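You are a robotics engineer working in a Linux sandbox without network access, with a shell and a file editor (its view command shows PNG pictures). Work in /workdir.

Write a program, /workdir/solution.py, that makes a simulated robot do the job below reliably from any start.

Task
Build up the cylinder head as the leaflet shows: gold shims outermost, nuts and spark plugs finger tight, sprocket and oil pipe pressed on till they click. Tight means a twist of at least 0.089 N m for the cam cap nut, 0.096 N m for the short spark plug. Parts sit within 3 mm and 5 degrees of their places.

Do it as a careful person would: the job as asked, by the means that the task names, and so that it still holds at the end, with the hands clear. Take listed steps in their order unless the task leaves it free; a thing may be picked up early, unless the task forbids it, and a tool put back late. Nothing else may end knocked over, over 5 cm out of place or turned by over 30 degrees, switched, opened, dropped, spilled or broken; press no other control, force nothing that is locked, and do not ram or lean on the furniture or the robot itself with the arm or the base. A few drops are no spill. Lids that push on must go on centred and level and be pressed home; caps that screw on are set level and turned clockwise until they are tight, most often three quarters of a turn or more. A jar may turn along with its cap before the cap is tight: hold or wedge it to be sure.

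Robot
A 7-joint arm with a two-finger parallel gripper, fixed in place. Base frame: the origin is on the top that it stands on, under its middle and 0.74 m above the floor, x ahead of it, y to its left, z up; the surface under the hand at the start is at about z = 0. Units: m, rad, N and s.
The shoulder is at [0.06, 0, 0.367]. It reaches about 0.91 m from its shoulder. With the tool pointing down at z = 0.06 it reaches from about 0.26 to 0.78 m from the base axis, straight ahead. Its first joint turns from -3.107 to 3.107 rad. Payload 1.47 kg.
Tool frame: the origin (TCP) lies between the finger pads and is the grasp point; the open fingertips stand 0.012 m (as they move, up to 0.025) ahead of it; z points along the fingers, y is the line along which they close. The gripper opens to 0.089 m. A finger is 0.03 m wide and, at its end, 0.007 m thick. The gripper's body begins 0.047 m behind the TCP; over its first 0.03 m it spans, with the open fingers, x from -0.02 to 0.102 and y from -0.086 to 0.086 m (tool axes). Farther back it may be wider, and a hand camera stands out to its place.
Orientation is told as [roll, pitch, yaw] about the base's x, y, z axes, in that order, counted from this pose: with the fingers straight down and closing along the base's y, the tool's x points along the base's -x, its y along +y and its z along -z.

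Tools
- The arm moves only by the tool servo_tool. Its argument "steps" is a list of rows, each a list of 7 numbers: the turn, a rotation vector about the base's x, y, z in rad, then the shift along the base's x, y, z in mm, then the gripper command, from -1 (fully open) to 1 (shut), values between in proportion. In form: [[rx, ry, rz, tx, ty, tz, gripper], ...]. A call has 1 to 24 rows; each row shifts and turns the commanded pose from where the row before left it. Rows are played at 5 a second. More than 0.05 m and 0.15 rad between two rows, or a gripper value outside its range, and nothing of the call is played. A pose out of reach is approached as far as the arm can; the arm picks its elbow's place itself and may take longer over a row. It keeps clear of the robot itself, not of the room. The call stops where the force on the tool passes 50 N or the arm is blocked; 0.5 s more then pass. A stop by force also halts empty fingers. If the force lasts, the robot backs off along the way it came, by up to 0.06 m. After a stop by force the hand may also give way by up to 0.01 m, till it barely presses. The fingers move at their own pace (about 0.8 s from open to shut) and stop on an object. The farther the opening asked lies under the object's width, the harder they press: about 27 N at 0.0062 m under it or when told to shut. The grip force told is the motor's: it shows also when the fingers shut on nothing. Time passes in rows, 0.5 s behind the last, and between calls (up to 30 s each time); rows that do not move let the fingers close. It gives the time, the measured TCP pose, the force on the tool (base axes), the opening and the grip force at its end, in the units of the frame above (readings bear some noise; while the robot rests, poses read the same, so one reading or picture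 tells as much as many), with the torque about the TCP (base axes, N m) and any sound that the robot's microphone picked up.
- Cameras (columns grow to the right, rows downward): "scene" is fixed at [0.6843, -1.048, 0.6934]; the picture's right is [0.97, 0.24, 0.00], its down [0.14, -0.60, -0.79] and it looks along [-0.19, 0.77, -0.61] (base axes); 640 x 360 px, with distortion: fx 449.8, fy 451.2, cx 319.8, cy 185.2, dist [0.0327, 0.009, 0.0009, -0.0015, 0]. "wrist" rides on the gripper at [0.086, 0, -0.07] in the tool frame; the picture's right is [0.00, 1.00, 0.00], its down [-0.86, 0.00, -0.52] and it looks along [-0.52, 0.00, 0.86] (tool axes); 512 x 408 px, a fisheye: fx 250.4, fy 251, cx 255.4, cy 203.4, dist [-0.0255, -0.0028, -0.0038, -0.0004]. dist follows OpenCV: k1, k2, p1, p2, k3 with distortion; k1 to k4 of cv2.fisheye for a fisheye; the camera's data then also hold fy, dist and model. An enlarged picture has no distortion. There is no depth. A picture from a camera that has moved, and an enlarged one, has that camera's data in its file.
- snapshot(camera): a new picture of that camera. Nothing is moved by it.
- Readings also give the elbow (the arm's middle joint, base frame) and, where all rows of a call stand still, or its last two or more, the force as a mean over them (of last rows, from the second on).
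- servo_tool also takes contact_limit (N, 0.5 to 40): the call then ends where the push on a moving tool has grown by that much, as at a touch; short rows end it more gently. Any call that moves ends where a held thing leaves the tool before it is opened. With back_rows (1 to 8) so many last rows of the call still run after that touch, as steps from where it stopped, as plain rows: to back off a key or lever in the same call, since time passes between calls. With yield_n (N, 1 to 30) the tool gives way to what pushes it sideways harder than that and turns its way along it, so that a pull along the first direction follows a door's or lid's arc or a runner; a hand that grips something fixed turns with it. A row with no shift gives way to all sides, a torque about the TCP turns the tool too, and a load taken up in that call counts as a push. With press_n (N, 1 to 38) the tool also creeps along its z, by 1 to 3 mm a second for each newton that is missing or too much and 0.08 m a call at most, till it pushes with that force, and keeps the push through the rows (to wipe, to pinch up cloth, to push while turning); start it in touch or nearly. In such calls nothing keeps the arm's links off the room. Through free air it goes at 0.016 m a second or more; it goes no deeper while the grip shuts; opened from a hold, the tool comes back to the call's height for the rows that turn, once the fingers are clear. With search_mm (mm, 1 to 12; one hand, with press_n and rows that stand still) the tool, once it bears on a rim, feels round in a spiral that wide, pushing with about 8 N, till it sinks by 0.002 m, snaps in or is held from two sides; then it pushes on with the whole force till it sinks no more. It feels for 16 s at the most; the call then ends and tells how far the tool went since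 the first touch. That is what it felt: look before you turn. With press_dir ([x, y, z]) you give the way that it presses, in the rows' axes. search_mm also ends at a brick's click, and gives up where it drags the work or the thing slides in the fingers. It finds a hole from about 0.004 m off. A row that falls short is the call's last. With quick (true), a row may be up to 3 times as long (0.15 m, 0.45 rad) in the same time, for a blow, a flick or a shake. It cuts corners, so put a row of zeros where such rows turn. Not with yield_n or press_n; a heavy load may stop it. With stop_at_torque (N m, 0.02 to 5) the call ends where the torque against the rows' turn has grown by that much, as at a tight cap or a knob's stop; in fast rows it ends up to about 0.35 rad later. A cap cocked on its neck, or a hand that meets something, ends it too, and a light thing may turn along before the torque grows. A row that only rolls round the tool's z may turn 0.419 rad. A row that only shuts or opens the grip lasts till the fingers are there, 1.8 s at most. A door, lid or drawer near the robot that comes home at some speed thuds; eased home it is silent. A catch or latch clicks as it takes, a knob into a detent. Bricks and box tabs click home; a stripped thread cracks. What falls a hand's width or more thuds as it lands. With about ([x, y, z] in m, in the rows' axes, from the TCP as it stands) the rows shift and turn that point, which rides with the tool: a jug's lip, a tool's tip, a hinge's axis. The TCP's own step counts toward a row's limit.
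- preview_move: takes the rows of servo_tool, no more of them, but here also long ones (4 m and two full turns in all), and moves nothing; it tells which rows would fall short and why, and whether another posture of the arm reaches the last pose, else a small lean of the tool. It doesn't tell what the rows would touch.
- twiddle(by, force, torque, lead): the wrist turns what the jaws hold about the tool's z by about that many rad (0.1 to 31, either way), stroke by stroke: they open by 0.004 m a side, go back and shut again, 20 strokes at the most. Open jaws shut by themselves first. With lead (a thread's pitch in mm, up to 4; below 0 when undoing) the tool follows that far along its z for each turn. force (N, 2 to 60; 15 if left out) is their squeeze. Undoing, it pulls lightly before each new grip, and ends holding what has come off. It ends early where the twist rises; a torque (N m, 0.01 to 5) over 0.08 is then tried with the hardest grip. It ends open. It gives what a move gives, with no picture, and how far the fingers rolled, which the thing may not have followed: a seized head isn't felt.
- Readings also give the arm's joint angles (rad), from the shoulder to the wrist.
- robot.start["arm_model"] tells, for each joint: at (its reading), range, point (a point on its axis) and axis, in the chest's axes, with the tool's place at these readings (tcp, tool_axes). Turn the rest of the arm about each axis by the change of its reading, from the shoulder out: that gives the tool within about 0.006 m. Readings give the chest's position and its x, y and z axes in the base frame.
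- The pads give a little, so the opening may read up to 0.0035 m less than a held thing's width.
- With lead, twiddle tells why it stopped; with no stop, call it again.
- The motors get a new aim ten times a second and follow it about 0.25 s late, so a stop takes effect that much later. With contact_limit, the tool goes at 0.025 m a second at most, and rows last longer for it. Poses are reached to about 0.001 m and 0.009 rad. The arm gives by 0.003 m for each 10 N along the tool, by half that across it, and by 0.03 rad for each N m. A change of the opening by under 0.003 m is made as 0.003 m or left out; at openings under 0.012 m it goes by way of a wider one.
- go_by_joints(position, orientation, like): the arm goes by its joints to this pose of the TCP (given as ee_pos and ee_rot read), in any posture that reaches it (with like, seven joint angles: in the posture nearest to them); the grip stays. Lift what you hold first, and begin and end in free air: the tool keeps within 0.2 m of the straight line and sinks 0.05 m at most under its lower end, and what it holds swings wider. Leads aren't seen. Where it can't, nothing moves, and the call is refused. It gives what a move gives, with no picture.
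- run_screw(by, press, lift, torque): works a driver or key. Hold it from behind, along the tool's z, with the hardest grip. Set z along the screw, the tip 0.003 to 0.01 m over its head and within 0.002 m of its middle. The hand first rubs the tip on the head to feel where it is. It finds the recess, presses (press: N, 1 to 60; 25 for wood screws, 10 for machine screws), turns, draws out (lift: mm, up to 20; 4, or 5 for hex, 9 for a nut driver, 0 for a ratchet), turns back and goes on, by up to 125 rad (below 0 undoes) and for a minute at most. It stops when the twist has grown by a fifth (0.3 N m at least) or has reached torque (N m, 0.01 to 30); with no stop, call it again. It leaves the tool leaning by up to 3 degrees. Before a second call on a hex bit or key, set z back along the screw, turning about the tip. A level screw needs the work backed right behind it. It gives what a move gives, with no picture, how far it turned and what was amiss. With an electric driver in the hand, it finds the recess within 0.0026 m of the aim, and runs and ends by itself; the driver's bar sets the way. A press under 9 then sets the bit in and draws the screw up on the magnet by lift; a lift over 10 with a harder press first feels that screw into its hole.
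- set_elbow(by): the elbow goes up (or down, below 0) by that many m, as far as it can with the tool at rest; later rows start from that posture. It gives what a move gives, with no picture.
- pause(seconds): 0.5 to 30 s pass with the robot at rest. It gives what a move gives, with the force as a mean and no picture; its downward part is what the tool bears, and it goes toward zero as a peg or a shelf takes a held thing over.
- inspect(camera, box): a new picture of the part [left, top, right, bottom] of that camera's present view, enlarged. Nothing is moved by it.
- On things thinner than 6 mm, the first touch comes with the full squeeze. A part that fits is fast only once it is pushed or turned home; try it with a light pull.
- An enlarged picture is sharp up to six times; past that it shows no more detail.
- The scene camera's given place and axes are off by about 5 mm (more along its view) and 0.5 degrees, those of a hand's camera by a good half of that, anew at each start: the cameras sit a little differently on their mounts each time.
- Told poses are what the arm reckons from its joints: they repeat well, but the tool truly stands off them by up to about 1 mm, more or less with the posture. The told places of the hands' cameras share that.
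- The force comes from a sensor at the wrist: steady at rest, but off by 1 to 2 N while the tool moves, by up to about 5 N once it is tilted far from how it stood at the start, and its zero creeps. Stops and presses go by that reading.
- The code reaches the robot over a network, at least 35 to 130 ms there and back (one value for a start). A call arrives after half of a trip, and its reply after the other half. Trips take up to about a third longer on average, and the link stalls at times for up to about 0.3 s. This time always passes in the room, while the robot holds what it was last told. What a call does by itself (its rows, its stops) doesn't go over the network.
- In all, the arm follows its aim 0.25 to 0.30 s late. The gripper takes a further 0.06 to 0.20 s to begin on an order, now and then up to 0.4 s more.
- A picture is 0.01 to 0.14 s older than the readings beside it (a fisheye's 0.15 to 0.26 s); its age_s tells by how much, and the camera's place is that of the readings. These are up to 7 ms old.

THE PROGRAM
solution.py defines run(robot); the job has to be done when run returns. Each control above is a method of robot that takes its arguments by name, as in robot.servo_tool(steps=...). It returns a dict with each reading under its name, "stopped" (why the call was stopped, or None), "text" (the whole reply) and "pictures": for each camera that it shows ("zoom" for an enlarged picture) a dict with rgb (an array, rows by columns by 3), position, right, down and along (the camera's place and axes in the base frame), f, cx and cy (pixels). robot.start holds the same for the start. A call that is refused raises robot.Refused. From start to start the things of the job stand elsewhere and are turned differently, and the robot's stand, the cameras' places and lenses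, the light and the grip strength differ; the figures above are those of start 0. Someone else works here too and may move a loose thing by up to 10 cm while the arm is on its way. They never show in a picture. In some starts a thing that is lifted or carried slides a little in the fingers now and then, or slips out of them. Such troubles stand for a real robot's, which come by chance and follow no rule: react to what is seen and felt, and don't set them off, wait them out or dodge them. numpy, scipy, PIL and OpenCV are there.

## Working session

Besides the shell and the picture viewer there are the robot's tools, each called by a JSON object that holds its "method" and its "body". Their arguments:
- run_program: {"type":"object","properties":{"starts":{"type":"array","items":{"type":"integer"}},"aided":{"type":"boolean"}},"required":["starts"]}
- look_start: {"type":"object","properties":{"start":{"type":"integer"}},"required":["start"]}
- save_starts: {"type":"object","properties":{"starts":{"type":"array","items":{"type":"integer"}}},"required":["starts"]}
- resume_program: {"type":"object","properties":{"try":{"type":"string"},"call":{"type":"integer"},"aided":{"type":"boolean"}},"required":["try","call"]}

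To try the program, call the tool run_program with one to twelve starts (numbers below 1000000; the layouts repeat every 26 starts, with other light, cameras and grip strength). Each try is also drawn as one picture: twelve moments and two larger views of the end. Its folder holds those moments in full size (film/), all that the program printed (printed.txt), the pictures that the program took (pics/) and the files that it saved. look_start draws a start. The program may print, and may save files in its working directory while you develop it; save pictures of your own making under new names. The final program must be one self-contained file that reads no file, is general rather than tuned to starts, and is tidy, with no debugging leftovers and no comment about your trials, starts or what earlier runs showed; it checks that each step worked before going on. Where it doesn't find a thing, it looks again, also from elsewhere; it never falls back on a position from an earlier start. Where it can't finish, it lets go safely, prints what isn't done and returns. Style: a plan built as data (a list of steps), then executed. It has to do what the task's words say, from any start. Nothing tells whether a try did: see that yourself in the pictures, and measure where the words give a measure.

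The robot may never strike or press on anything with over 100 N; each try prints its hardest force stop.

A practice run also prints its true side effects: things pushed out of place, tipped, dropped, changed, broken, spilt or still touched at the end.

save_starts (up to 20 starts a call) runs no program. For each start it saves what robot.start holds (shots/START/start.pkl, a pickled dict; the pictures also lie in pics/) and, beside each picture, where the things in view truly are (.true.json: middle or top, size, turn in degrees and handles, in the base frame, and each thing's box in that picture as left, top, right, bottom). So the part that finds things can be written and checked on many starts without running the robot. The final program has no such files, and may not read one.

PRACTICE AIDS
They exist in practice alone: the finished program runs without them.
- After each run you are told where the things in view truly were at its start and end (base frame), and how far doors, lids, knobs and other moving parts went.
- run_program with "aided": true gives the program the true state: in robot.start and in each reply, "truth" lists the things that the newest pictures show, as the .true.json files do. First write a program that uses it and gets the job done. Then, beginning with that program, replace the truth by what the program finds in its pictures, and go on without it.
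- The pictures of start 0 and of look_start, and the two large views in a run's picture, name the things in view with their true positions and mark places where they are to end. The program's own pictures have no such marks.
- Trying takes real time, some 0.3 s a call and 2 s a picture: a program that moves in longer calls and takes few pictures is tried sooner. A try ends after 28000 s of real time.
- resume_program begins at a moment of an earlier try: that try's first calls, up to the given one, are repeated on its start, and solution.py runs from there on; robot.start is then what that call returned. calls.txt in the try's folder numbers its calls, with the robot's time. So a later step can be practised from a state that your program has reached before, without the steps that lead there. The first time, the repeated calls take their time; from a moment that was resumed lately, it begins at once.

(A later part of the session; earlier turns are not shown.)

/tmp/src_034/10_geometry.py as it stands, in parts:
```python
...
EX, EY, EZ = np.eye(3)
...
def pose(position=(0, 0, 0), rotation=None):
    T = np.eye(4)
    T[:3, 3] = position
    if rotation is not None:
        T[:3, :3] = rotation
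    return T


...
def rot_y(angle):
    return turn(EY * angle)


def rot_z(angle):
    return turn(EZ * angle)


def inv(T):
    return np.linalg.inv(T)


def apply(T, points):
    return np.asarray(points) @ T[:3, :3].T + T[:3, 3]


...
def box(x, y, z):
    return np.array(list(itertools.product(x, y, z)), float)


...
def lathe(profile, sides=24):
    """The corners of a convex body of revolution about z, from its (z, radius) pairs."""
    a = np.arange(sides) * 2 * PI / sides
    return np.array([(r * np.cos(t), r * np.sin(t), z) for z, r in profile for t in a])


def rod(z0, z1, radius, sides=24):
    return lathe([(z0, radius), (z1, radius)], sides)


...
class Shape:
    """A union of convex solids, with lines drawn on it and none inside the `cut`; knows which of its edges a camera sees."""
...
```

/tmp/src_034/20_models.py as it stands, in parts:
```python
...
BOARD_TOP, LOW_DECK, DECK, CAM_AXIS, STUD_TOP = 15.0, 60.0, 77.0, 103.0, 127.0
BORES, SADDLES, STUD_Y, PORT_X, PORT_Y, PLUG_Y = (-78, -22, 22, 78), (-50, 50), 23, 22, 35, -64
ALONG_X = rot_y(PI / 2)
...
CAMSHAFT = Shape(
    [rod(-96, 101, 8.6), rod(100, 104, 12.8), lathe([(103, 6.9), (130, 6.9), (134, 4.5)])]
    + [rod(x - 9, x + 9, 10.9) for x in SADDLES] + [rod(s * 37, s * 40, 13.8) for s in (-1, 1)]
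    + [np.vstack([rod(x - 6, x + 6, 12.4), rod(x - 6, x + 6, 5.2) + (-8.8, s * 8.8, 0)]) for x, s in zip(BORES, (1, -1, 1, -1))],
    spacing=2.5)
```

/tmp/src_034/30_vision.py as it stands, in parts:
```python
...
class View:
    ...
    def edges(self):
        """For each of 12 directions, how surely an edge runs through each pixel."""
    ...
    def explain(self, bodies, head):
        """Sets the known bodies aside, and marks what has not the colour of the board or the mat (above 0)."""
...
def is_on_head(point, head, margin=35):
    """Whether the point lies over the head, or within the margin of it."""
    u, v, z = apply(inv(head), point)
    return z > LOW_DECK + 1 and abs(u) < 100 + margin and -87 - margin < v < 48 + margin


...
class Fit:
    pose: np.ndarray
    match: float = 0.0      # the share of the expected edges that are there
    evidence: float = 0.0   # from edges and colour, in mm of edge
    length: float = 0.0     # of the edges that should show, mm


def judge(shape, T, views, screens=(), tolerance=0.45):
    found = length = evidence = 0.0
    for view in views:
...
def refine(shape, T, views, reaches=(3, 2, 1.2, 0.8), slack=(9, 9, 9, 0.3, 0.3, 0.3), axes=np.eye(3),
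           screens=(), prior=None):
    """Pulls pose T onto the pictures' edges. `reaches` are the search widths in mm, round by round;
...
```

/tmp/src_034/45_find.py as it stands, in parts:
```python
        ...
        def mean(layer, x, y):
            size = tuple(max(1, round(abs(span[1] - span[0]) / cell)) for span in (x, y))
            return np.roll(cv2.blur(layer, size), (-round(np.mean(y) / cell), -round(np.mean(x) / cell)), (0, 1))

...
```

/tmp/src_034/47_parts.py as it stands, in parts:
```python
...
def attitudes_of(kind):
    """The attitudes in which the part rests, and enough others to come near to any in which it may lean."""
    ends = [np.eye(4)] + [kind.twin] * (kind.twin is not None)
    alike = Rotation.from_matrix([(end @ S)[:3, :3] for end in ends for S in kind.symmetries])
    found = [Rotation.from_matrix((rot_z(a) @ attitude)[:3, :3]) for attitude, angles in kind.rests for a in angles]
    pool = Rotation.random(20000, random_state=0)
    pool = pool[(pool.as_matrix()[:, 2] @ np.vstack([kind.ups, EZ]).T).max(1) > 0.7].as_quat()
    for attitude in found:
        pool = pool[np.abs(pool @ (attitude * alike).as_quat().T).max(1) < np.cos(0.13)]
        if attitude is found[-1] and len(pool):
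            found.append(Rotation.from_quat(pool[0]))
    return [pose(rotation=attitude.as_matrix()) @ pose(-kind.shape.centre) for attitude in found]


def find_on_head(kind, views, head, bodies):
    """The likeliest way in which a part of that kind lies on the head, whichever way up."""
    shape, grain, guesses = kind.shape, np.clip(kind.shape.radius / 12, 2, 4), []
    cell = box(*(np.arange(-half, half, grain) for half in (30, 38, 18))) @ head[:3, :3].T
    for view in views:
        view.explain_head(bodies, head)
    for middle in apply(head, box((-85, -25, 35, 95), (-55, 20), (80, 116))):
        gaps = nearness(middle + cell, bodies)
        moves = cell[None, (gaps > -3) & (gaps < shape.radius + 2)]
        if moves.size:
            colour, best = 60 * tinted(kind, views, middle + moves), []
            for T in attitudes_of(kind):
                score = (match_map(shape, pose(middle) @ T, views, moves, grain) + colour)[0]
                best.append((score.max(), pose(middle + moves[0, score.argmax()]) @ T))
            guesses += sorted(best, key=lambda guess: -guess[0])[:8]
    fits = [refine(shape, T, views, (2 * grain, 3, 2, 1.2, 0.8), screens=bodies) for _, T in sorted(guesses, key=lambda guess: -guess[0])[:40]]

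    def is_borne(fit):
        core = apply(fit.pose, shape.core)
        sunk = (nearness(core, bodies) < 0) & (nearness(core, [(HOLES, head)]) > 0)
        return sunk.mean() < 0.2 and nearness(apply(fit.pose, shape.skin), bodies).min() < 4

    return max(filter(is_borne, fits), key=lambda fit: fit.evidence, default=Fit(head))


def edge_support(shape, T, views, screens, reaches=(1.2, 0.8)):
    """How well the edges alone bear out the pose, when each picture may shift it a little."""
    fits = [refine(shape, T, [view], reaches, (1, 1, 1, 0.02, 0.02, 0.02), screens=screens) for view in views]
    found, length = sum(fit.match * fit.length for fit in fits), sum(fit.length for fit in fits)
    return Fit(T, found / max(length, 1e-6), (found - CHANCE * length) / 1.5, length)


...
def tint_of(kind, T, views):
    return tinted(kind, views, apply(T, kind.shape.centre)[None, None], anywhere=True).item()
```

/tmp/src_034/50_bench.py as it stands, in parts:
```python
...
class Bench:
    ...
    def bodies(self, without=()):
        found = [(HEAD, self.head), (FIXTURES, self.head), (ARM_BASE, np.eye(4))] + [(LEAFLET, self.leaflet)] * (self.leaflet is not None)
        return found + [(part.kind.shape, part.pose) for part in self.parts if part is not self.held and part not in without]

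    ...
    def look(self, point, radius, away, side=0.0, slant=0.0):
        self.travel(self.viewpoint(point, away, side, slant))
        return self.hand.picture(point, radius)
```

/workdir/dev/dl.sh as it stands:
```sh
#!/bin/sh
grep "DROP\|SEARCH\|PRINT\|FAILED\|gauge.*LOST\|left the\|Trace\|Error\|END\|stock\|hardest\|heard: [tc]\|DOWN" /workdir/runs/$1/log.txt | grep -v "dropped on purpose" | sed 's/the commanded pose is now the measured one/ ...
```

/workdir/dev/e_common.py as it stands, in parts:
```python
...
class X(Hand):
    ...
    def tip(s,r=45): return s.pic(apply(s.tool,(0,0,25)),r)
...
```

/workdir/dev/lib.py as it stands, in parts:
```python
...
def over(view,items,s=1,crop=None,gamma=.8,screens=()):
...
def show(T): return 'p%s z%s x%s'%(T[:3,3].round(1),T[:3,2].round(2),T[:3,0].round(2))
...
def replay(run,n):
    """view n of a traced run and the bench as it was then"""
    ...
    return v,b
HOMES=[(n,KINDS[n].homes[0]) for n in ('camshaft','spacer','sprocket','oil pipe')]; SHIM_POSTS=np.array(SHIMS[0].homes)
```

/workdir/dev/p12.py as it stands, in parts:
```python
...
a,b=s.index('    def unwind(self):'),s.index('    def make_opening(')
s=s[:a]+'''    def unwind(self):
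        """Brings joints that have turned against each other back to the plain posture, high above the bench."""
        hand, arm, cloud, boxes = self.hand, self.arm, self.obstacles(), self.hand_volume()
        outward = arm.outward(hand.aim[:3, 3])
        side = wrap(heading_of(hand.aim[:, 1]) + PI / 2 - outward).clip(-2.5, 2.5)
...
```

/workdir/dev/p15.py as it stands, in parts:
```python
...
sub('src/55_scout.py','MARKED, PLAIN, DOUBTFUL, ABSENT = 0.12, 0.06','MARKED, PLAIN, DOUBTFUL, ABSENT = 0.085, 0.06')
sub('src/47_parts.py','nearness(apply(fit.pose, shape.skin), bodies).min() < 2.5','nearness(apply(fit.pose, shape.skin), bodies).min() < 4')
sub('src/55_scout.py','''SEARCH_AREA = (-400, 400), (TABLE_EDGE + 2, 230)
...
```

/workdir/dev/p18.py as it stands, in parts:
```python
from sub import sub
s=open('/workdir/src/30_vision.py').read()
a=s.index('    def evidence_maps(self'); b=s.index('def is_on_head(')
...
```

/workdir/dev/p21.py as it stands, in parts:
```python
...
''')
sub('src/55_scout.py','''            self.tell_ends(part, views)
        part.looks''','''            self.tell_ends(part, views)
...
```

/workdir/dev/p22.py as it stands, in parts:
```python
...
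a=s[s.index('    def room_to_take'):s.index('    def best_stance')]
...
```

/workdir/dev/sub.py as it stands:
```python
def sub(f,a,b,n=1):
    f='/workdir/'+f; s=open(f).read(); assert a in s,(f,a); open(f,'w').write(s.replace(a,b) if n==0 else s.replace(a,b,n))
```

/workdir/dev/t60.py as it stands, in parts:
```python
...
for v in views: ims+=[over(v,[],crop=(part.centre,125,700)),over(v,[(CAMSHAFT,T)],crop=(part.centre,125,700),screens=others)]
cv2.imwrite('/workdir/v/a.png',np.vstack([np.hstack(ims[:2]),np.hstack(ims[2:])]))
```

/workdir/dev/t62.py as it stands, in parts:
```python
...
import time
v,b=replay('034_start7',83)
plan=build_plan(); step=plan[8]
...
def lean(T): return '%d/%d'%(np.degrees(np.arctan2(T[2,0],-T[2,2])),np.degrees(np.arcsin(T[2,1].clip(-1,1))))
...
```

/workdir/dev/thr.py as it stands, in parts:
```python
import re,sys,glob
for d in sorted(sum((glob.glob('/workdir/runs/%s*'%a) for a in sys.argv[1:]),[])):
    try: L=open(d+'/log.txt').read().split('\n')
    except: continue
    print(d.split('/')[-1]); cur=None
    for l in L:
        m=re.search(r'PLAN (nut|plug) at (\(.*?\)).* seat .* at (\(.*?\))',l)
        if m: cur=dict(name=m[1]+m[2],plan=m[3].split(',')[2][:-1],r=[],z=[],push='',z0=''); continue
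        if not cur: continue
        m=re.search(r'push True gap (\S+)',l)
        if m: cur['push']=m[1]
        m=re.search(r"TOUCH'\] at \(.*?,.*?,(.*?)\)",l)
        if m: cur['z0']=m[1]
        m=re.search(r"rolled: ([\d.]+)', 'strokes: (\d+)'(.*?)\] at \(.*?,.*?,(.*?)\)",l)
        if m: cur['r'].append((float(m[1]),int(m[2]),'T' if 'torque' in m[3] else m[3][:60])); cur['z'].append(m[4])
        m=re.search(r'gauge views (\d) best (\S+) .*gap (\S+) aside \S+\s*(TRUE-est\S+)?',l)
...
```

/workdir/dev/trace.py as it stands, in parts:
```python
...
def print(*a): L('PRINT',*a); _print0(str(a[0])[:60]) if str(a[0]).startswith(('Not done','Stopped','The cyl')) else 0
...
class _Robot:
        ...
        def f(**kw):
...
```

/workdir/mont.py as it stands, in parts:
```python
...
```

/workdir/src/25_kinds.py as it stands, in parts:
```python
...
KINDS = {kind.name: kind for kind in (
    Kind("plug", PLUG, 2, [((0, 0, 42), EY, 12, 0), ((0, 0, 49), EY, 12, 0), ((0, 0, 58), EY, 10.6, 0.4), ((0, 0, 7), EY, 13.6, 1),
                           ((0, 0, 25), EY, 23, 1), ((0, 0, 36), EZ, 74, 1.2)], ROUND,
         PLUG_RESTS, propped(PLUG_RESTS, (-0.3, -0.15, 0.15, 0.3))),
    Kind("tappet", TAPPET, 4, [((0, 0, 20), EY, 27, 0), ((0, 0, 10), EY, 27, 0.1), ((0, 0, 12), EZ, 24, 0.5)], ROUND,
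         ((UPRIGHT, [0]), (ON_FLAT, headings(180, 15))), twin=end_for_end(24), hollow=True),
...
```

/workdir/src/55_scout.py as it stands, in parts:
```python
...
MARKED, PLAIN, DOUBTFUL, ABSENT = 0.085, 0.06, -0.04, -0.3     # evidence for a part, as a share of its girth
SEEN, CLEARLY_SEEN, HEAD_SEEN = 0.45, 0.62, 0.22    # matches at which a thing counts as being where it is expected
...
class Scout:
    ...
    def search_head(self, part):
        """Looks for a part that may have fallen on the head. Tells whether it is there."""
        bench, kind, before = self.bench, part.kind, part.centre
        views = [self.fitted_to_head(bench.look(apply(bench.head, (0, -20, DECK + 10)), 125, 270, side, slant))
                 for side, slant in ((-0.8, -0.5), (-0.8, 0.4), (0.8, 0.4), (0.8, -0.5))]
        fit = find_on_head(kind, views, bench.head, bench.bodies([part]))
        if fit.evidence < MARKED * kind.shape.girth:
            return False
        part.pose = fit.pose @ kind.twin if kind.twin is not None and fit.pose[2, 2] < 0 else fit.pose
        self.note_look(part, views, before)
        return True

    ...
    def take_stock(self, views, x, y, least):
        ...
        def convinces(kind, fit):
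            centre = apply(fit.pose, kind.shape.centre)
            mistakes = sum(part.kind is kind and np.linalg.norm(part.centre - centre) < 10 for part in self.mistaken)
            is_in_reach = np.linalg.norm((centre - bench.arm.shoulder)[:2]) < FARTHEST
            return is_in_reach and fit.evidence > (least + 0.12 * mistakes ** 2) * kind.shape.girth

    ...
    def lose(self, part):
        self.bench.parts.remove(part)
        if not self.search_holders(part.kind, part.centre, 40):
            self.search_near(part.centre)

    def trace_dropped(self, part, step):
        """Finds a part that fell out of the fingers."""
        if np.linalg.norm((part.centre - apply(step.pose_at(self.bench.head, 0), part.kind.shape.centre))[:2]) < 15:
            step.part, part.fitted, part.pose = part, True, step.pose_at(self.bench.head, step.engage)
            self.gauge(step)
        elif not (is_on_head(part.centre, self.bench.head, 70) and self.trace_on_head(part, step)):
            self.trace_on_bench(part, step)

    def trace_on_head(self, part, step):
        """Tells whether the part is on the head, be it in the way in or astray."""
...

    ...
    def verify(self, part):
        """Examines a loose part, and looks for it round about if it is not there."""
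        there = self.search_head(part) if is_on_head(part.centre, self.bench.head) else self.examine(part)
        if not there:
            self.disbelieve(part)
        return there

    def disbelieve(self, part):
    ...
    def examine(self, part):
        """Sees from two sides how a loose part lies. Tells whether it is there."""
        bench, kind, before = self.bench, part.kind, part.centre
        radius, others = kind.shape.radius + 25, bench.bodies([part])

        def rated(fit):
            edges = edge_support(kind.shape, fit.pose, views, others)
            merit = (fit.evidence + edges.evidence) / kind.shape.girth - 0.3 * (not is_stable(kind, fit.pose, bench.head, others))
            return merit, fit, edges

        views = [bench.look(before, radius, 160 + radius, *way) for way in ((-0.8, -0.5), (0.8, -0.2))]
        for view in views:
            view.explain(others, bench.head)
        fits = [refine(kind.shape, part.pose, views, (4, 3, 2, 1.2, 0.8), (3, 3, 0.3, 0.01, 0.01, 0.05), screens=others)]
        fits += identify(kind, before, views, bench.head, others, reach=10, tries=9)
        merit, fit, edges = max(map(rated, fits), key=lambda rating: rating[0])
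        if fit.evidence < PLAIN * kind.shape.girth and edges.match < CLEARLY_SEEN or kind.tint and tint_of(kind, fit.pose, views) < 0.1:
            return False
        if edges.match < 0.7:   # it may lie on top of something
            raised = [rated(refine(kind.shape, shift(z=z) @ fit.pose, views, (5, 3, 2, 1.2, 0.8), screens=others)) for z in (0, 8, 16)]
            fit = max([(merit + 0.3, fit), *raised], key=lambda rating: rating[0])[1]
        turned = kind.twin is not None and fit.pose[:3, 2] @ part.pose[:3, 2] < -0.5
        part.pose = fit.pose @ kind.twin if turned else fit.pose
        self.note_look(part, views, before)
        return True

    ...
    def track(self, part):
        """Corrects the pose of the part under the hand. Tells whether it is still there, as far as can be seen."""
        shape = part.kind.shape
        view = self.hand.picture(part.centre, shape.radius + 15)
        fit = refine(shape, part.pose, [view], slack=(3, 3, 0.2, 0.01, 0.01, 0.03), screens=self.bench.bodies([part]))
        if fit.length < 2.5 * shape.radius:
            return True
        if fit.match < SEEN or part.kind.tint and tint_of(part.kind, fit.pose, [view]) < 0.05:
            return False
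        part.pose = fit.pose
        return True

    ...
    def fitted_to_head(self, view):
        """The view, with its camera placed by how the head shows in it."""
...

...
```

```bash
cd /workdir/dev; cat > t63.py <<'E'
from lib import *
import glob
ims=[]
for run in ['035_start3','035_start4','035_start13','035_start16','035_start19']:
    ns=[int(f.split('/')[-1][:3]) for f in sorted(glob.glob(f'/workdir/runs/{run}/ov/*examine*'))][-2:]
    views=[replay(run,n)[0] for n in ns]; b=replay(run,ns[-1]+1)[1]
    part=[p for p in b.parts if p.kind.name=='camshaft'][0]; others=b.bodies([part])
    for v in views: v.explain(others,b.head)
    S=inv(b.head@ALONG_X)@part.pose; r0=np.arctan2(S[1,0],S[0,0]); T0=part.pose@rot_z(-r0)
    print(run,'est %.0f'%np.degrees(r0),'girth %.0f'%CAMSHAFT.girth)
    print('  ',' '.join('%4d'%r for r in range(-180,180,15)))
    print('  ',' '.join('%4.0f'%edge_support(CAMSHAFT,T0@rot_z(np.radians(r)),views,others).evidence for r in range(-180,180,15)))
    print('  ',' '.join('%4.0f'%refine(CAMSHAFT,T0@rot_z(np.radians(r)),views,(1.2,.8),(1,1,1,.01,.01,.01),screens=others).evidence for r in range(-180,180,15)))
    if run[-2:] in('19','t3'): ims.append(np.hstack([over(v,[(CAMSHAFT,part.pose)],crop=(part.centre,110,640),screens=others) for v in views]))
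cv2.imwrite('/workdir/v/a.png',np.vstack(ims))
E
python3 t63.py
```

```text
035_start3 est 32 girth 807
   -180 -165 -150 -135 -120 -105  -90  -75  -60  -45  -30  -15    0   15   30   45   60   75   90  105  120  135  150  165
    167  166  161  151  147  134  154  125  127  155  152  149  211  245  250  195  174  180  159  136  155  168  165  163
    171  161  179  189  176  162  155  143  130  156  146  146  198  220  218  173  162  146  134   97  122  128  149  157
035_start4 est 0 girth 807
   -180 -165 -150 -135 -120 -105  -90  -75  -60  -45  -30  -15    0   15   30   45   60   75   90  105  120  135  150  165
    378  413  391  402  403  392  388  381  384  406  432  484  520  484  412  401  402  395  365  391  373  389  391  392
    230  243  241  249  234  230  224  220  235  274  282  296  307  312  269  239  240  252  232  234  217  216  215  226
035_start13 est 0 girth 807
   -180 -165 -150 -135 -120 -105  -90  -75  -60  -45  -30  -15    0   15   30   45   60   75   90  105  120  135  150  165
    319  319  329  324  325  318  300  315  318  355  364  405  480  450  370  348  347  337  311  318  336  341  324  324
    287  293  317  321  318  305  290  297  292  304  323  374  418  382  323  294  284  289  263  259  279  296  291  294
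035_start16 est -0 girth 807
   -180 -165 -150 -135 -120 -105  -90  -75  -60  -45  -30  -15    0   15   30   45   60   75   90  105  120  135  150  165
    262  266  286  277  289  273  276  290  285  306  319  376  400  342  282  256  261  264  250  255  246  250  254  260
    234  239  238  240  258  253  239  232  219  225  230  271  303  278  252  235  238  238  240  230  213  214  223  227
035_start19 est -135 girth 807
   -180 -165 -150 -135 -120 -105  -90  -75  -60  -45  -30  -15    0   15   30   45   60   75   90  105  120  135  150  165
    373  378  412  459  443  400  375  366  336  337  319  324  308  325  306  330  327  316  321  320  329  337  333  335
    281  294  342  391  364  332  312  287  260  225  211  209  204  263  266  278  278  268  269  259  250  250  240  242
```

View /workdir/v/a.png

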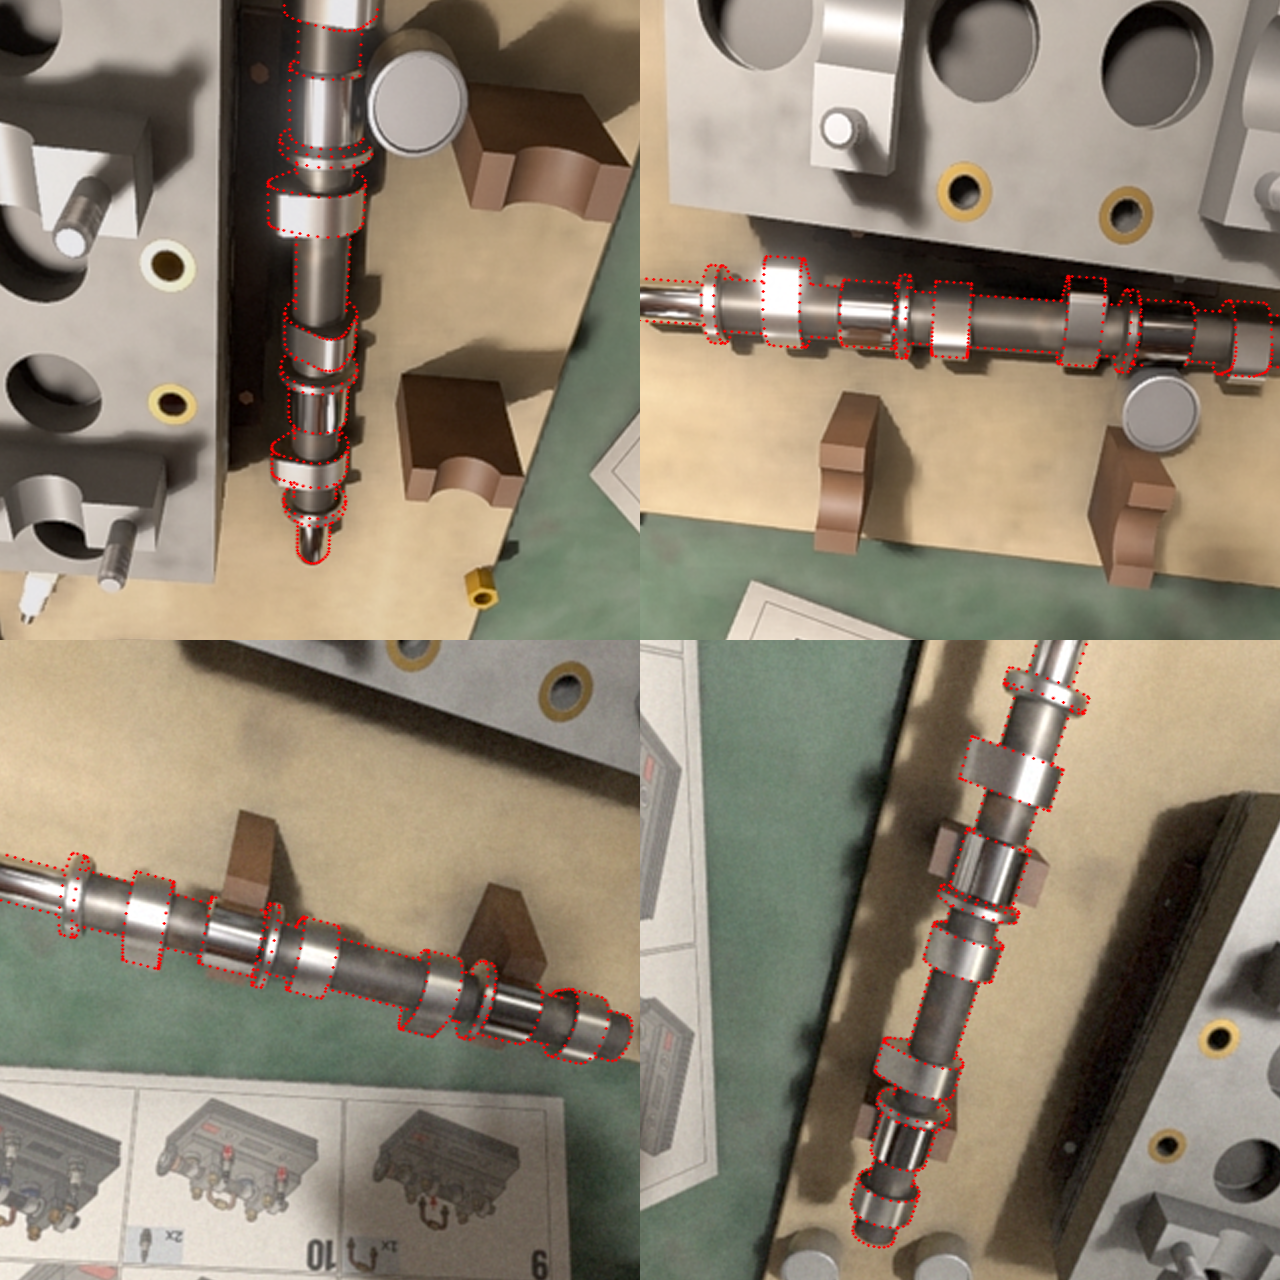

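```bash
cd /workdir/dev; cat > t64.py <<'E'
from lib import *
import glob
def cam(angs,tip=(12.44,5.2)):
    return Shape([rod(-96, 101, 8.6), rod(100, 104, 12.8), lathe([(103, 6.9), (130, 6.9), (134, 4.5)])]
    + [rod(x - 9, x + 9, 10.9) for x in SADDLES] + [rod(s * 37, s * 40, 13.8) for s in (-1, 1)]
    + [np.vstack([rod(x - 6, x + 6, 12.4), rod(x - 6, x + 6, tip[1]) + tip[0]*np.array((np.cos(np.radians(a)),np.sin(np.radians(a)), 0))]) for x, a in zip(BORES, angs)],spacing=2.5)
data=[]
for run in ['035_start3','035_start4','035_start13','035_start16','035_start19','034_start7']:
    ns=[int(f.split('/')[-1][:3]) for f in sorted(glob.glob(f'/workdir/runs/{run}/ov/*examine*'))][-4:][-2 if run[2]=='5' else 0:][:2]
    views=[replay(run,n)[0] for n in ns]; b=replay(run,ns[-1]+1)[1]
    part=[p for p in b.parts if p.kind.name=='camshaft'][0]; others=b.bodies([part])
    for v in views: v.explain(others,b.head)
    T=part.pose if run[2]=='5' else part.pose@rot_z(-.35)
    data.append((T,views,others))
base=[135,225,135,225]
for k in range(4):
    res=[]
    for a in range(0,360,45):
        angs=list(base); angs[k]=a; sh=cam(angs)
        res.append([edge_support(sh,T,views,others).evidence for T,views,others in data])
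    res=np.array(res); print(k,(res-res.mean(0)).sum(1).round(0),np.argmax(res,0)*45)
E
python3 t64.py
```

```text
0 [ 53. -26. -23. 196.  -8. -85. -87. -21.] [135 135 135 135 135 135]
1 [ 49. -21. -98. -68.   2. 195. -27. -32.] [225 225 225 225 225 225]
2 [  38.   14.   18.  142.  -11.  -51. -106.  -43.] [135 135 135 135 135 135]
3 [ 36. -28. -95. -44.  29. 101.  -7.   8.] [225   0 225 180 270 225]
```

```bash
cd /workdir/dev; cat > p23.py <<'E'
from sub import sub
sub('src/47_parts.py','''    """The attitudes in which the part rests, and enough others to come near to any in which it may lean."""
''','''    """The attitudes in which the part rests, and enough others to come near to any in which it may lean."""
    if kind.lobed:  # the camshaft is too long to turn far as it falls
        return [rot_z(a) @ rot_y(b) @ ALONG_X @ pose(-kind.shape.centre) for a, b in itertools.product(np.arange(-7, 8) / 25, repeat=2)]
''')
sub('src/47_parts.py','''def find_on_head(kind, views, head, bodies):
    """The likeliest way in which a part of that kind lies on the head, whichever way up."""
''','''def cells_of(kind):
    """The middles of the cells in which a part that fell is looked for: over the head, and for the camshaft as far as its holder."""
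    return box((20,), (-20, 56, 132), (44, 80, 116)) if kind.lobed else box((-85, -25, 35, 95), (-55, 20), (80, 116))


def find_on_head(kind, views, head, bodies):
    """The likeliest way in which a part of that kind lies on the head, whichever way up."""
''')
sub('src/47_parts.py','''apply(head, box((-85, -25, 35, 95), (-55, 20), (80, 116))):''','''apply(head, cells_of(kind)):''')
sub('src/47_parts.py','''            for T in attitudes_of(kind):
''','''            for T in pose(rotation=head[:3, :3]) @ attitudes_of(kind):
''')
sub('src/55_scout.py','''        views = [self.fitted_to_head(bench.look(apply(bench.head, (0, -20, DECK + 10)), 125, 270, side, slant))
''','''        middle, radius = apply(bench.head, cells_of(kind).mean(0) - 10 * EZ), max(125, 1.4 * kind.shape.radius)
        views = [self.fitted_to_head(bench.look(middle, radius, 145 + radius, side, slant))
''')
sub('src/55_scout.py','''is_on_head(part.centre, self.bench.head, 70) and self.trace_on_head(part, step)):''','''is_on_head(part.centre, self.bench.head, max(70, part.kind.shape.radius)) and self.trace_on_head(part, step)):''')
sub('src/55_scout.py','''part.centre, 40):''','''part.centre, 40 + 2 * part.kind.shape.radius):''')
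sub('src/55_scout.py','''        there = self.search_head(part) if is_on_head(part.centre, self.bench.head) else self.examine(part)
''','''        try:
            there = self.search_head(part) if is_on_head(part.centre, self.bench.head) else self.examine(part)
        except Setback:
            there = False
''')
sub('src/55_scout.py','''            return is_in_reach and fit.evidence''','''            return is_in_reach and fit.is_in_sight(kind.shape) and fit.evidence''')
sub('src/55_scout.py','''        if fit.evidence < PLAIN * kind.shape.girth and edges.match < CLEARLY_SEEN or kind.tint and tint_of(kind, fit.pose, views) < 0.1:
''','''        is_plain = fit.evidence > PLAIN * kind.shape.girth or edges.match > CLEARLY_SEEN and edges.is_in_sight(kind.shape)
        if not is_plain or kind.tint and tint_of(kind, fit.pose, views) < 0.1:
''')
sub('src/55_scout.py','''        if fit.length < 2.5 * shape.radius:''','''        if not fit.is_in_sight(shape):''')
sub('src/30_vision.py','''    length: float = 0.0     # of the edges that should show, mm
''','''    length: float = 0.0     # of the edges that should show, mm

    def is_in_sight(self, shape):
        return self.length > 2.5 * shape.radius
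''')
E
python3 p23.py; cat > t65.py <<'E'
from lib import *
import glob,time
for run in sys.argv[1:]:
    ns=[int(f.split('/')[-1][:3]) for f in sorted(glob.glob(f'/workdir/runs/{run}/ov/*'))]
    n0=[int(f.split('/')[-1][:3]) for f in sorted(glob.glob(f'/workdir/runs/{run}/ov/*search*'))]
    n0=[n for n in n0 if n<n0[0]+8][-4:]
    ns=n0[:2]+[n0[-1]+1,n0[-1]+2]
    views=[replay(run,n)[0] for n in ns]; b=replay(run,ns[-1])[1]; kind=KINDS['camshaft']
    true=[t for v in views for t in v.truth if 'camshaft' in t['name']][0]
    t=time.time(); f=find_on_head(kind,views,b.head,b.bodies([p for p in b.parts if p.kind is kind]))
    print(run,ns,'%.2f %.2f'%(f.evidence/kind.shape.girth,f.match),show(inv(b.head)@f.pose),'err',(np.array(true['centre'])*1000-apply(f.pose,kind.shape.centre)).round(1),true['tilt'],'%.0fs'%(time.time()-t),flush=True)
E
(python3 t65.py 035_start0 035_start1 035_start3 035_start4 > /tmp/a.txt 2>&1 &  python3 t65.py 035_start13 035_start16 035_start19 034_start7 > /tmp/b.txt 2>&1; wait); cat /tmp/a.txt /tmp/b.txt
```

```text
035_start0 [19, 20, 23, 24] 0.25 0.52 p[ -9.1 138.6  79.5] z[ 0.99 -0.12 -0.11] x[-0.1   0.07 -0.99] err [ 0.4 -0.1  1.4] 96 49s
035_start1 [19, 20, 23, 24] 0.31 0.59 p[ -7.9 132.   75.1] z[ 1.    0.   -0.05] x[-0.04 -0.22 -0.98] err [1.3 0.8 2.6] 93 38s
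035_start3 [22, 23, 26, 27] 0.38 0.54 p[-1.9 77.7 27.5] z[ 1.    0.07 -0.01] x[-0.02  0.21 -0.98] err [ 1.4 -1.2  1.5] 90 48s
035_start4 [19, 20, 23, 24] 0.36 0.63 p[ -1.4 130.9  74.3] z[ 1.    0.   -0.01] x[-0.01 -0.05 -1.  ] err [ 0.6 -0.8  0.8] 90 46s
035_start13 [19, 20, 23, 24] 0.43 0.63 p[ -1.9 131.9  74.3] z[ 1.    0.   -0.01] x[-0.01  0.03 -1.  ] err [ 1.  -0.4  0.7] 90 44s
035_start16 [19, 20, 23, 24] 0.33 0.58 p[  0.3 131.   73.6] z[ 1.  0. -0.] x[-0.   -0.04 -1.  ] err [-0.3 -0.4  1.4] 90 38s
035_start19 [19, 20, 23, 24] 0.24 0.56 p[  0.2 131.8  72.4] z[ 1.  0. -0.] x[-0.   -0.24 -0.97] err [ 0.6 -0.6  1.6] 90 40s
034_start7 [76, 77, 80, 81] 0.36 0.44 p[-4.9 85.2 27. ] z[ 0.96  0.29 -0.01] x[ 0.03 -0.12 -0.99] err [-0.2 -0.3  2. ] 90 53s
```

```bash
cd /workdir; for s in 12 14 18 23 24 25; do echo "== $s"; dev/dl.sh 034_start$s 150 | grep -v stock; done; python3 dev/thr.py 034 | cut -c1-200
```

```text
== 12
1214.5 PLAN plug at (-50, -64) (284.8,116.7,24.9)z0.00 DOWN c3.0 w13 0/-10 o23 > 0/0 o23 at (-420.0,-86.3,33.0) 10s
1258.9 PLAN plug at (-50, -64) (276.2,-115.2,22.3)z0.07 DOWN c3.6 w74 25/0 o84 > -5/0 o84 at (-276.4,113.0,39.3) 10s
1598.5 PRINT The cylinder head is built up.
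1598.5 END real 3078s
== 14
 201.9 PLAN tappet at (78, 0) (-206.5,196.9,13.5)z0.01 DOWN c2.6 w27 -19/0 o37 > 60/0 o37 at (-416.5,-11.9,30.8) 12s
 564.3    said ['heard: thud', 'stopped in row 11: the held thing left the tool; '] at (-78.0,67.2,153.7) F (0.0,0.1,-0.5) w0.0
 564.3 PRINT cap at (50, 0): it slipped out of the fingers
 580.9 SEARCH cap False (-78.7,66.9,141.0)z1.00 pics 101 0.02/0.50(5.5,9.9,72.5) 0.02/0.43(10.7,9.5,73.2) 0.01/0.43(4.5,2.9,95.6)  TRUE-est(28.5,-66.2
1169.0 PLAN nut at (50, 23) (-149.5,-144.4,6.8)z0.00 DOWN c3.6 w15 0/0 o25 > 61/0 o25 at (-180.0,-85.9,42.0) 4s
1636.0 PLAN plug at (50, -64) (-290.3,133.6,25.5)z0.00 DOWN c1.2 w12 0/0 o22 > 0/0 o22 at (-420.0,11.7,30.0) 9s
1814.2 PRINT The cylinder head is built up.
1814.2 END real 3562s
== 18
 137.9 PLAN tappet at (22, 0) (-305.1,-118.4,27.0)z1.00 DOWN c1.7 w27 30/0 o37 > 20/0 o37 at (-206.0,96.1,53.7) 11s
 409.4 PLAN nut at (-50, -23) (-375.5,1.6,6.6)z1.00 DOWN c2.1 w13 29/0 o23 > 20/0 o23 at (-149.1,125.2,47.9) 2s
 436.4 PLAN nut at (-50, -23) (-318.1,79.0,21.6)z1.00 DOWN c1.4 w13 9/0 o23 > 10/0 o23 at (-206.5,95.9,45.7) 2s
 459.6 PLAN nut at (-50, -23) (-97.6,-142.6,7.0)z1.00 DOWN c1.4 w13 0/0 o23 > 0/0 o23 at (-125.8,213.5,28.0) 4s
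 988.5 PRINT nut at (50, 23): it does not catch the thread
1006.9 PLAN nut at (50, 23) (-241.2,139.5,21.8)z-1.00 DOWN c9.9 w15 49/0 o25 > -12/0 o25 at (426.6,-66.5,29.7) 3s
1045.8 PLAN nut at (50, 23) (422.1,-59.4,5.9)z0.00 DOWN c4.3 w15 0/0 o25 > 61/0 o25 at (-165.0,-85.9,42.0) 4s
1360.4 PLAN plug at (-50, -64) (166.8,96.4,25.9)z-0.01 DOWN c1.3 w12 10/0 o22 > 9/0 o22 at (407.6,-18.5,29.7) 11s
1406.4 PLAN plug at (-50, -64) (169.6,-109.6,25.6)z0.03 DOWN c2.3 w23 -1/0 o33 > 0/0 o33 at (-241.6,123.4,48.0) 9s
1744.1 PRINT The cylinder head is built up.
1744.1 END real 3552s
== 23
  91.6 PRINT tappet at (-78, 0): it is not as it was
 160.6 PLAN tappet at (22, 0) (-120.4,-154.8,13.3)z0.00 DOWN c2.5 w27 -19/0 o37 > 60/0 o37 at (-183.5,-71.9,45.8) 10s
1287.4 PLAN plug at (-50, -64) (263.9,-125.3,22.3)z-0.00 DOWN c4.0 w23 39/0 o31 > 29/0 o33 at (-405.0,23.3,36.5) 1s
1613.5 PRINT The cylinder head is built up.
1613.5 END real 3399s
== 24
 136.2 PLAN tappet at (22, 0) (-140.9,195.3,13.6)z0.00 DOWN c7.5 w27 0/0 o37 > 0/0 o37 at (410.0,130.8,31.5) 13s
 176.1 PLAN tappet at (22, 0) (-151.2,-155.5,13.5)z0.00 DOWN c3.3 w27 0/0 o37 > 61/0 o37 at (-289.5,140.0,46.8) 8s
 244.1 PLAN tappet at (78, 0) (416.2,126.6,13.5)z0.00 DOWN c2.6 w27 -19/0 o37 > 50/0 o37 at (415.1,58.5,34.5) 12s
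 534.2 PRINT cap at (50, 0): it has slid in the fingers
1348.4 PLAN plug at (-50, -64) (107.2,84.3,25.3)z-0.00 DOWN c2.1 w12 29/0 o20 > 20/0 o22 at (-164.0,111.0,45.5) 7s
1588.6 PRINT plug at (50, -64): it does not go in
1669.3 PRINT plug at (50, -64): it does not go in
1829.8 PRINT The cylinder head is built up.
1829.8 END real 3588s
== 25
 143.4    said ['stopped in row 3: the held thing left the tool; '] at (-219.1,-109.6,104.5) F (-0.5,0.3,-0.5) w0.0
 143.4 PRINT tappet at (22, 0): it slipped out of the fingers
 636.9 PLAN nut at (-50, 23) (-357.1,14.1,6.3)z1.00 DOWN c1.4 w13 0/0 o23 > 0/0 o23 at (-285.0,-94.0,43.0) 2s
 667.3 PLAN nut at (-50, 23) (67.2,93.6,21.9)z1.00 DOWN c2.8 w13 -9/0 o18 > -9/0 o23 at (-182.0,-92.6,44.6) 3s
 701.1 PLAN nut at (-50, 23) (72.3,188.6,6.8)z-0.00 DOWN c11.9 w15 -12/0 o19 > -12/0 o25 at (-374.9,35.3,29.0) 8s
1071.2 PLAN nut at (50, 23) (-374.8,34.0,7.1)z0.00 DOWN c3.7 w15 0/0 o25 > 61/0 o25 at (-297.2,-92.9,42.0) 2s
1120.5 PRINT nut at (50, 23): it does not catch the thread
1139.1 PLAN nut at (50, 23) (-389.9,49.8,6.8)z-1.00 DOWN c9.8 w15 -10/0 o25 > 59/0 o25 at (-199.1,-84.6,44.5) 2s
1167.7 PLAN nut at (50, 23) (-196.3,-97.6,21.9)z-0.00 DOWN c4.0 w15 0/0 o23 > 61/0 o25 at (-297.2,-92.9,42.0) 3s
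1743.1 PRINT The cylinder head is built up.
1743.1 END real 3418s
034_start12
  nut(-50, -23)    plan 157.7 push 7.7 z0 156.1 total 36.0 19.2/7 15.7/6 1.1/3T z 150.2 gap -0.1 m 0.79 TRUE-est(-0.3,1.0,-0.4)
  nut(-50, 23)     plan 157.7 push 7.9 z0 157.5 total 37.0 19.0/7 15.7/6 2.3/3T z 150.0 gap -0.1 m 0.71 TRUE-est(-0.4,0.5,-0.4)
  nut(50, -23)     plan 157.7 push 7.9 z0 157.1 total 36.0 19.2/7 15.7/6 1.1/3T z 149.5 gap -0.2 m 0.67 TRUE-est(-0.7,0.5,-0.3)
  nut(50, 23)      plan 157.7 push 7.5 z0 157.0 total 36.0 19.2/7 15.7/6 1.1/3T z 150.4 gap -0.3 m 0.63 TRUE-est(-0.7,1.1,-0.2)
  plug(-50, -64)   plan 123.4 push 4.5 z0 119.0 total 24.8 19.0/7 5.7/4T z 116.5 gap -0.0 m 0.72 
  plug(50, -64)    plan 123.4 push 4.8 z0 119.8 total 24.8 19.0/7 5.7/4T z 115.9 gap 0.3 m 0.65 
034_start14
  nut(-50, -23)    plan 157.7 push 8.0 z0 157.9 total 36.1 19.0/7 17.1/8T z 150.4 gap 0.1 m 0.75 TRUE-est(-0.0,0.6,-0.6)
  nut(-50, 23)     plan 157.7 push 7.7 z0 156.9 total 36.1 19.0/7 17.1/8T z 149.6 gap 0.1 m 0.61 TRUE-est(-0.0,0.6,-0.6)
  nut(50, -23)     plan 157.7 push 8.1 z0 156.6 total 36.1 19.0/7 17.1/8T z 149.7 gap -0.0 m 0.73 TRUE-est(-0.3,0.6,-0.5)
  nut(50, 23)      plan 157.7 push 7.8 z0 157.1 total 36.1 19.0/7 17.1/8T z 150.3 gap -0.0 m 0.75 TRUE-est(-0.3,0.6,-0.5)
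  plug(-50, -64)   plan 123.4 push 3.6 z0 119.0 total 24.8 19.0/7 5.7/4T z 115.6 gap 0.3 m 0.68 
  plug(50, -64)    plan 123.4 push 5.0 z0 118.9 total 24.4 18.7/7 5.8/4T z 116.0 gap -0.1 m 0.79 
034_start15
  nut(-50, -23)    plan 157.7 push 7.4 z0 157.0 total 36.2 19.0/7 15.7/6 1.5/3T z 150.2 gap -0.3 m 0.66 TRUE-est(0.0,-0.1,-0.2)
  nut(-50, 23)     plan 157.7 push 6.9 z0 156.7 total 36.3 19.7/7 16.6/8T z 150.7 gap 0.0 m 0.63 TRUE-est(0.3,-0.1,-0.5)
034_start18
  nut(-50, -23)    plan 157.7 push 7.4 z0 157.2 total 35.9 18.9/7 17.1/8T z 149.6 gap -0.3 m 0.90 TRUE-est(-0.3,1.3,-0.2)
  nut(-50, 23)     plan 157.7 push 7.2 z0 156.6 total 36.1 19.0/7 17.1/8T z 149.6 gap -0.2 m 0.85 TRUE-est(-0.2,1.3,-0.3)
  nut(50, -23)     plan 157.7 push 7.4 z0 157.3 total 36.3 19.2/7 17.1/8T z 150.2 gap -0.2 m 0.97 TRUE-est(-0.3,0.9,-0.3)
  nut(50, 23)      plan 157.7 push 6.8 z0 156.4 total 36.0 17.8/7 18.2/8T z 150.5 gap -0.2 m 0.68 TRUE-est(-0.3,0.9,-0.3)
  plug(-50, -64)   plan 123.4 push 4.5 z0 119.1 total 25.4 19.0/7 6.3/5T z 117.1 gap 0.7 m 0.65 
  plug(50, -64)    plan 126.4 push 5.9 z0 123.2 total 24.7 19.0/7 5.7/4T z 118.9 gap 0.7 m 0.63 
034_start23
  nut(-50, -23)    plan 157.7 push 7.0 z0 155.6 total 36.3 19.2/7 17.1/8T z 147.2 gap -0.5 m 0.81 TRUE-est(-1.0,-1.0,-0.0)
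  nut(-50, 23)     plan 157.7 push 7.1 z0 156.6 total 36.3 19.2/7 17.1/8T z 146.4 gap -0.4 m 0.64 TRUE-est(-0.6,-1.8,-0.1)
  nut(50, -23)     plan 157.7 push 6.4 z0 155.0 total 35.7 18.9/7 14.0/7 2.9/4T z 147.4 gap -0.5 m 0.69 TRUE-est(-1.0,-2.2,-0.0)
  nut(50, 23)      plan 157.7 push 7.0 z0 156.0 total 36.4 18.9/7 17.5/8T z 148.1 gap -0.7 m 0.68 TRUE-est(-1.1,-1.3,0.2)
  plug(-50, -64)   plan 123.4 push 5.8 z0 120.3 total 24.8 19.0/7 5.7/4T z 114.7 gap 0.1 m 0.71 
  plug(50, -64)    plan 123.4 push 4.5 z0 119.3 total 24.6 19.0/7 5.6/4T z 113.4 gap 0.2 m 0.73 
034_start24
  nut(-50, -23)    plan 157.7 push 7.6 z0 157.1 total 36.1 19.0/7 17.1/8T z 149.8 gap 0.0 m 0.75 TRUE-est(0.1,0.3,-0.5)
  nut(-50, 23)     plan 157.7 push 7.4 z0 156.5 total 36.3 19.2/7 17.1/8T z 149.5 gap 0.1 m 0.64 TRUE-est(0.1,0.3,-0.6)
  nut(50, -23)     plan 157.7 push 7.3 z0 156.2 total 36.3 19.2/7 17.1/8T z 149.8 gap 0.0 m 0.96 TRUE-est(0.1,0.3,-0.5)
  nut(50, 23)      plan 157.7 push 7.3 z0 156.9 total 36.1 19.0/7 17.1/8T z 149.8 gap 0.0 m 0.67 TRUE-est(0.1,0.2,-0.5)
  plug(-50, -64)   plan 123.4 push 3.9 z0 118.9 total 24.6 19.0/7 5.6/4T z 115.8 gap 0.9 m 0.66 
  plug(50, -64)    plan 123.4 push 4.1 z0 118.7 total 24.8 19.0/7 5.7/4T z 116.2 gap 1.0 m 0.68 
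034_start25
  nut(-50, -23)    plan 157.7 push 7.1 z0 157.5 total 36.1 19.0/7 17.1/8T z 150.8 gap 0.0 m 0.75 TRUE-est(0.2,0.1,-0.5)
  nut(-50, 23)     plan 157.7 push 7.3 z0 157.5 total 36.0 19.2/7 15.7/6 1.1/3T z 149.9 gap 0.1 m 0.65 TRUE-est(-0.1,0.2,-0.6)
  nut(50, -23)     plan 157.7 push 7.7 z0 157.6 total 36.1 19.0/7 17.1/8T z 151.0 gap 0.3 m 0.70 TRUE-est(-0.1,-0.2,-0.8)
  nut(50, 23)      plan 157.7 push 7.2 z0 155.8 total 36.4 19.7/7 16.6/8T z 149.7 gap 0.3 m 0.66 TRUE-est(0.2,0.1,-0.8)
  plug(-50, -64)   plan 123.4 push 5.3 z0 120.1 total 25.0 19.2/7 5.8/4T z 115.8 gap 0.7 m 0.65 
  plug(50, -64)    plan 123.4 push 5.7 z0 120.6 total 24.7 19.0/7 5.7/4T z 116.5 gap 0.6 m 0.71 
034_start7
```

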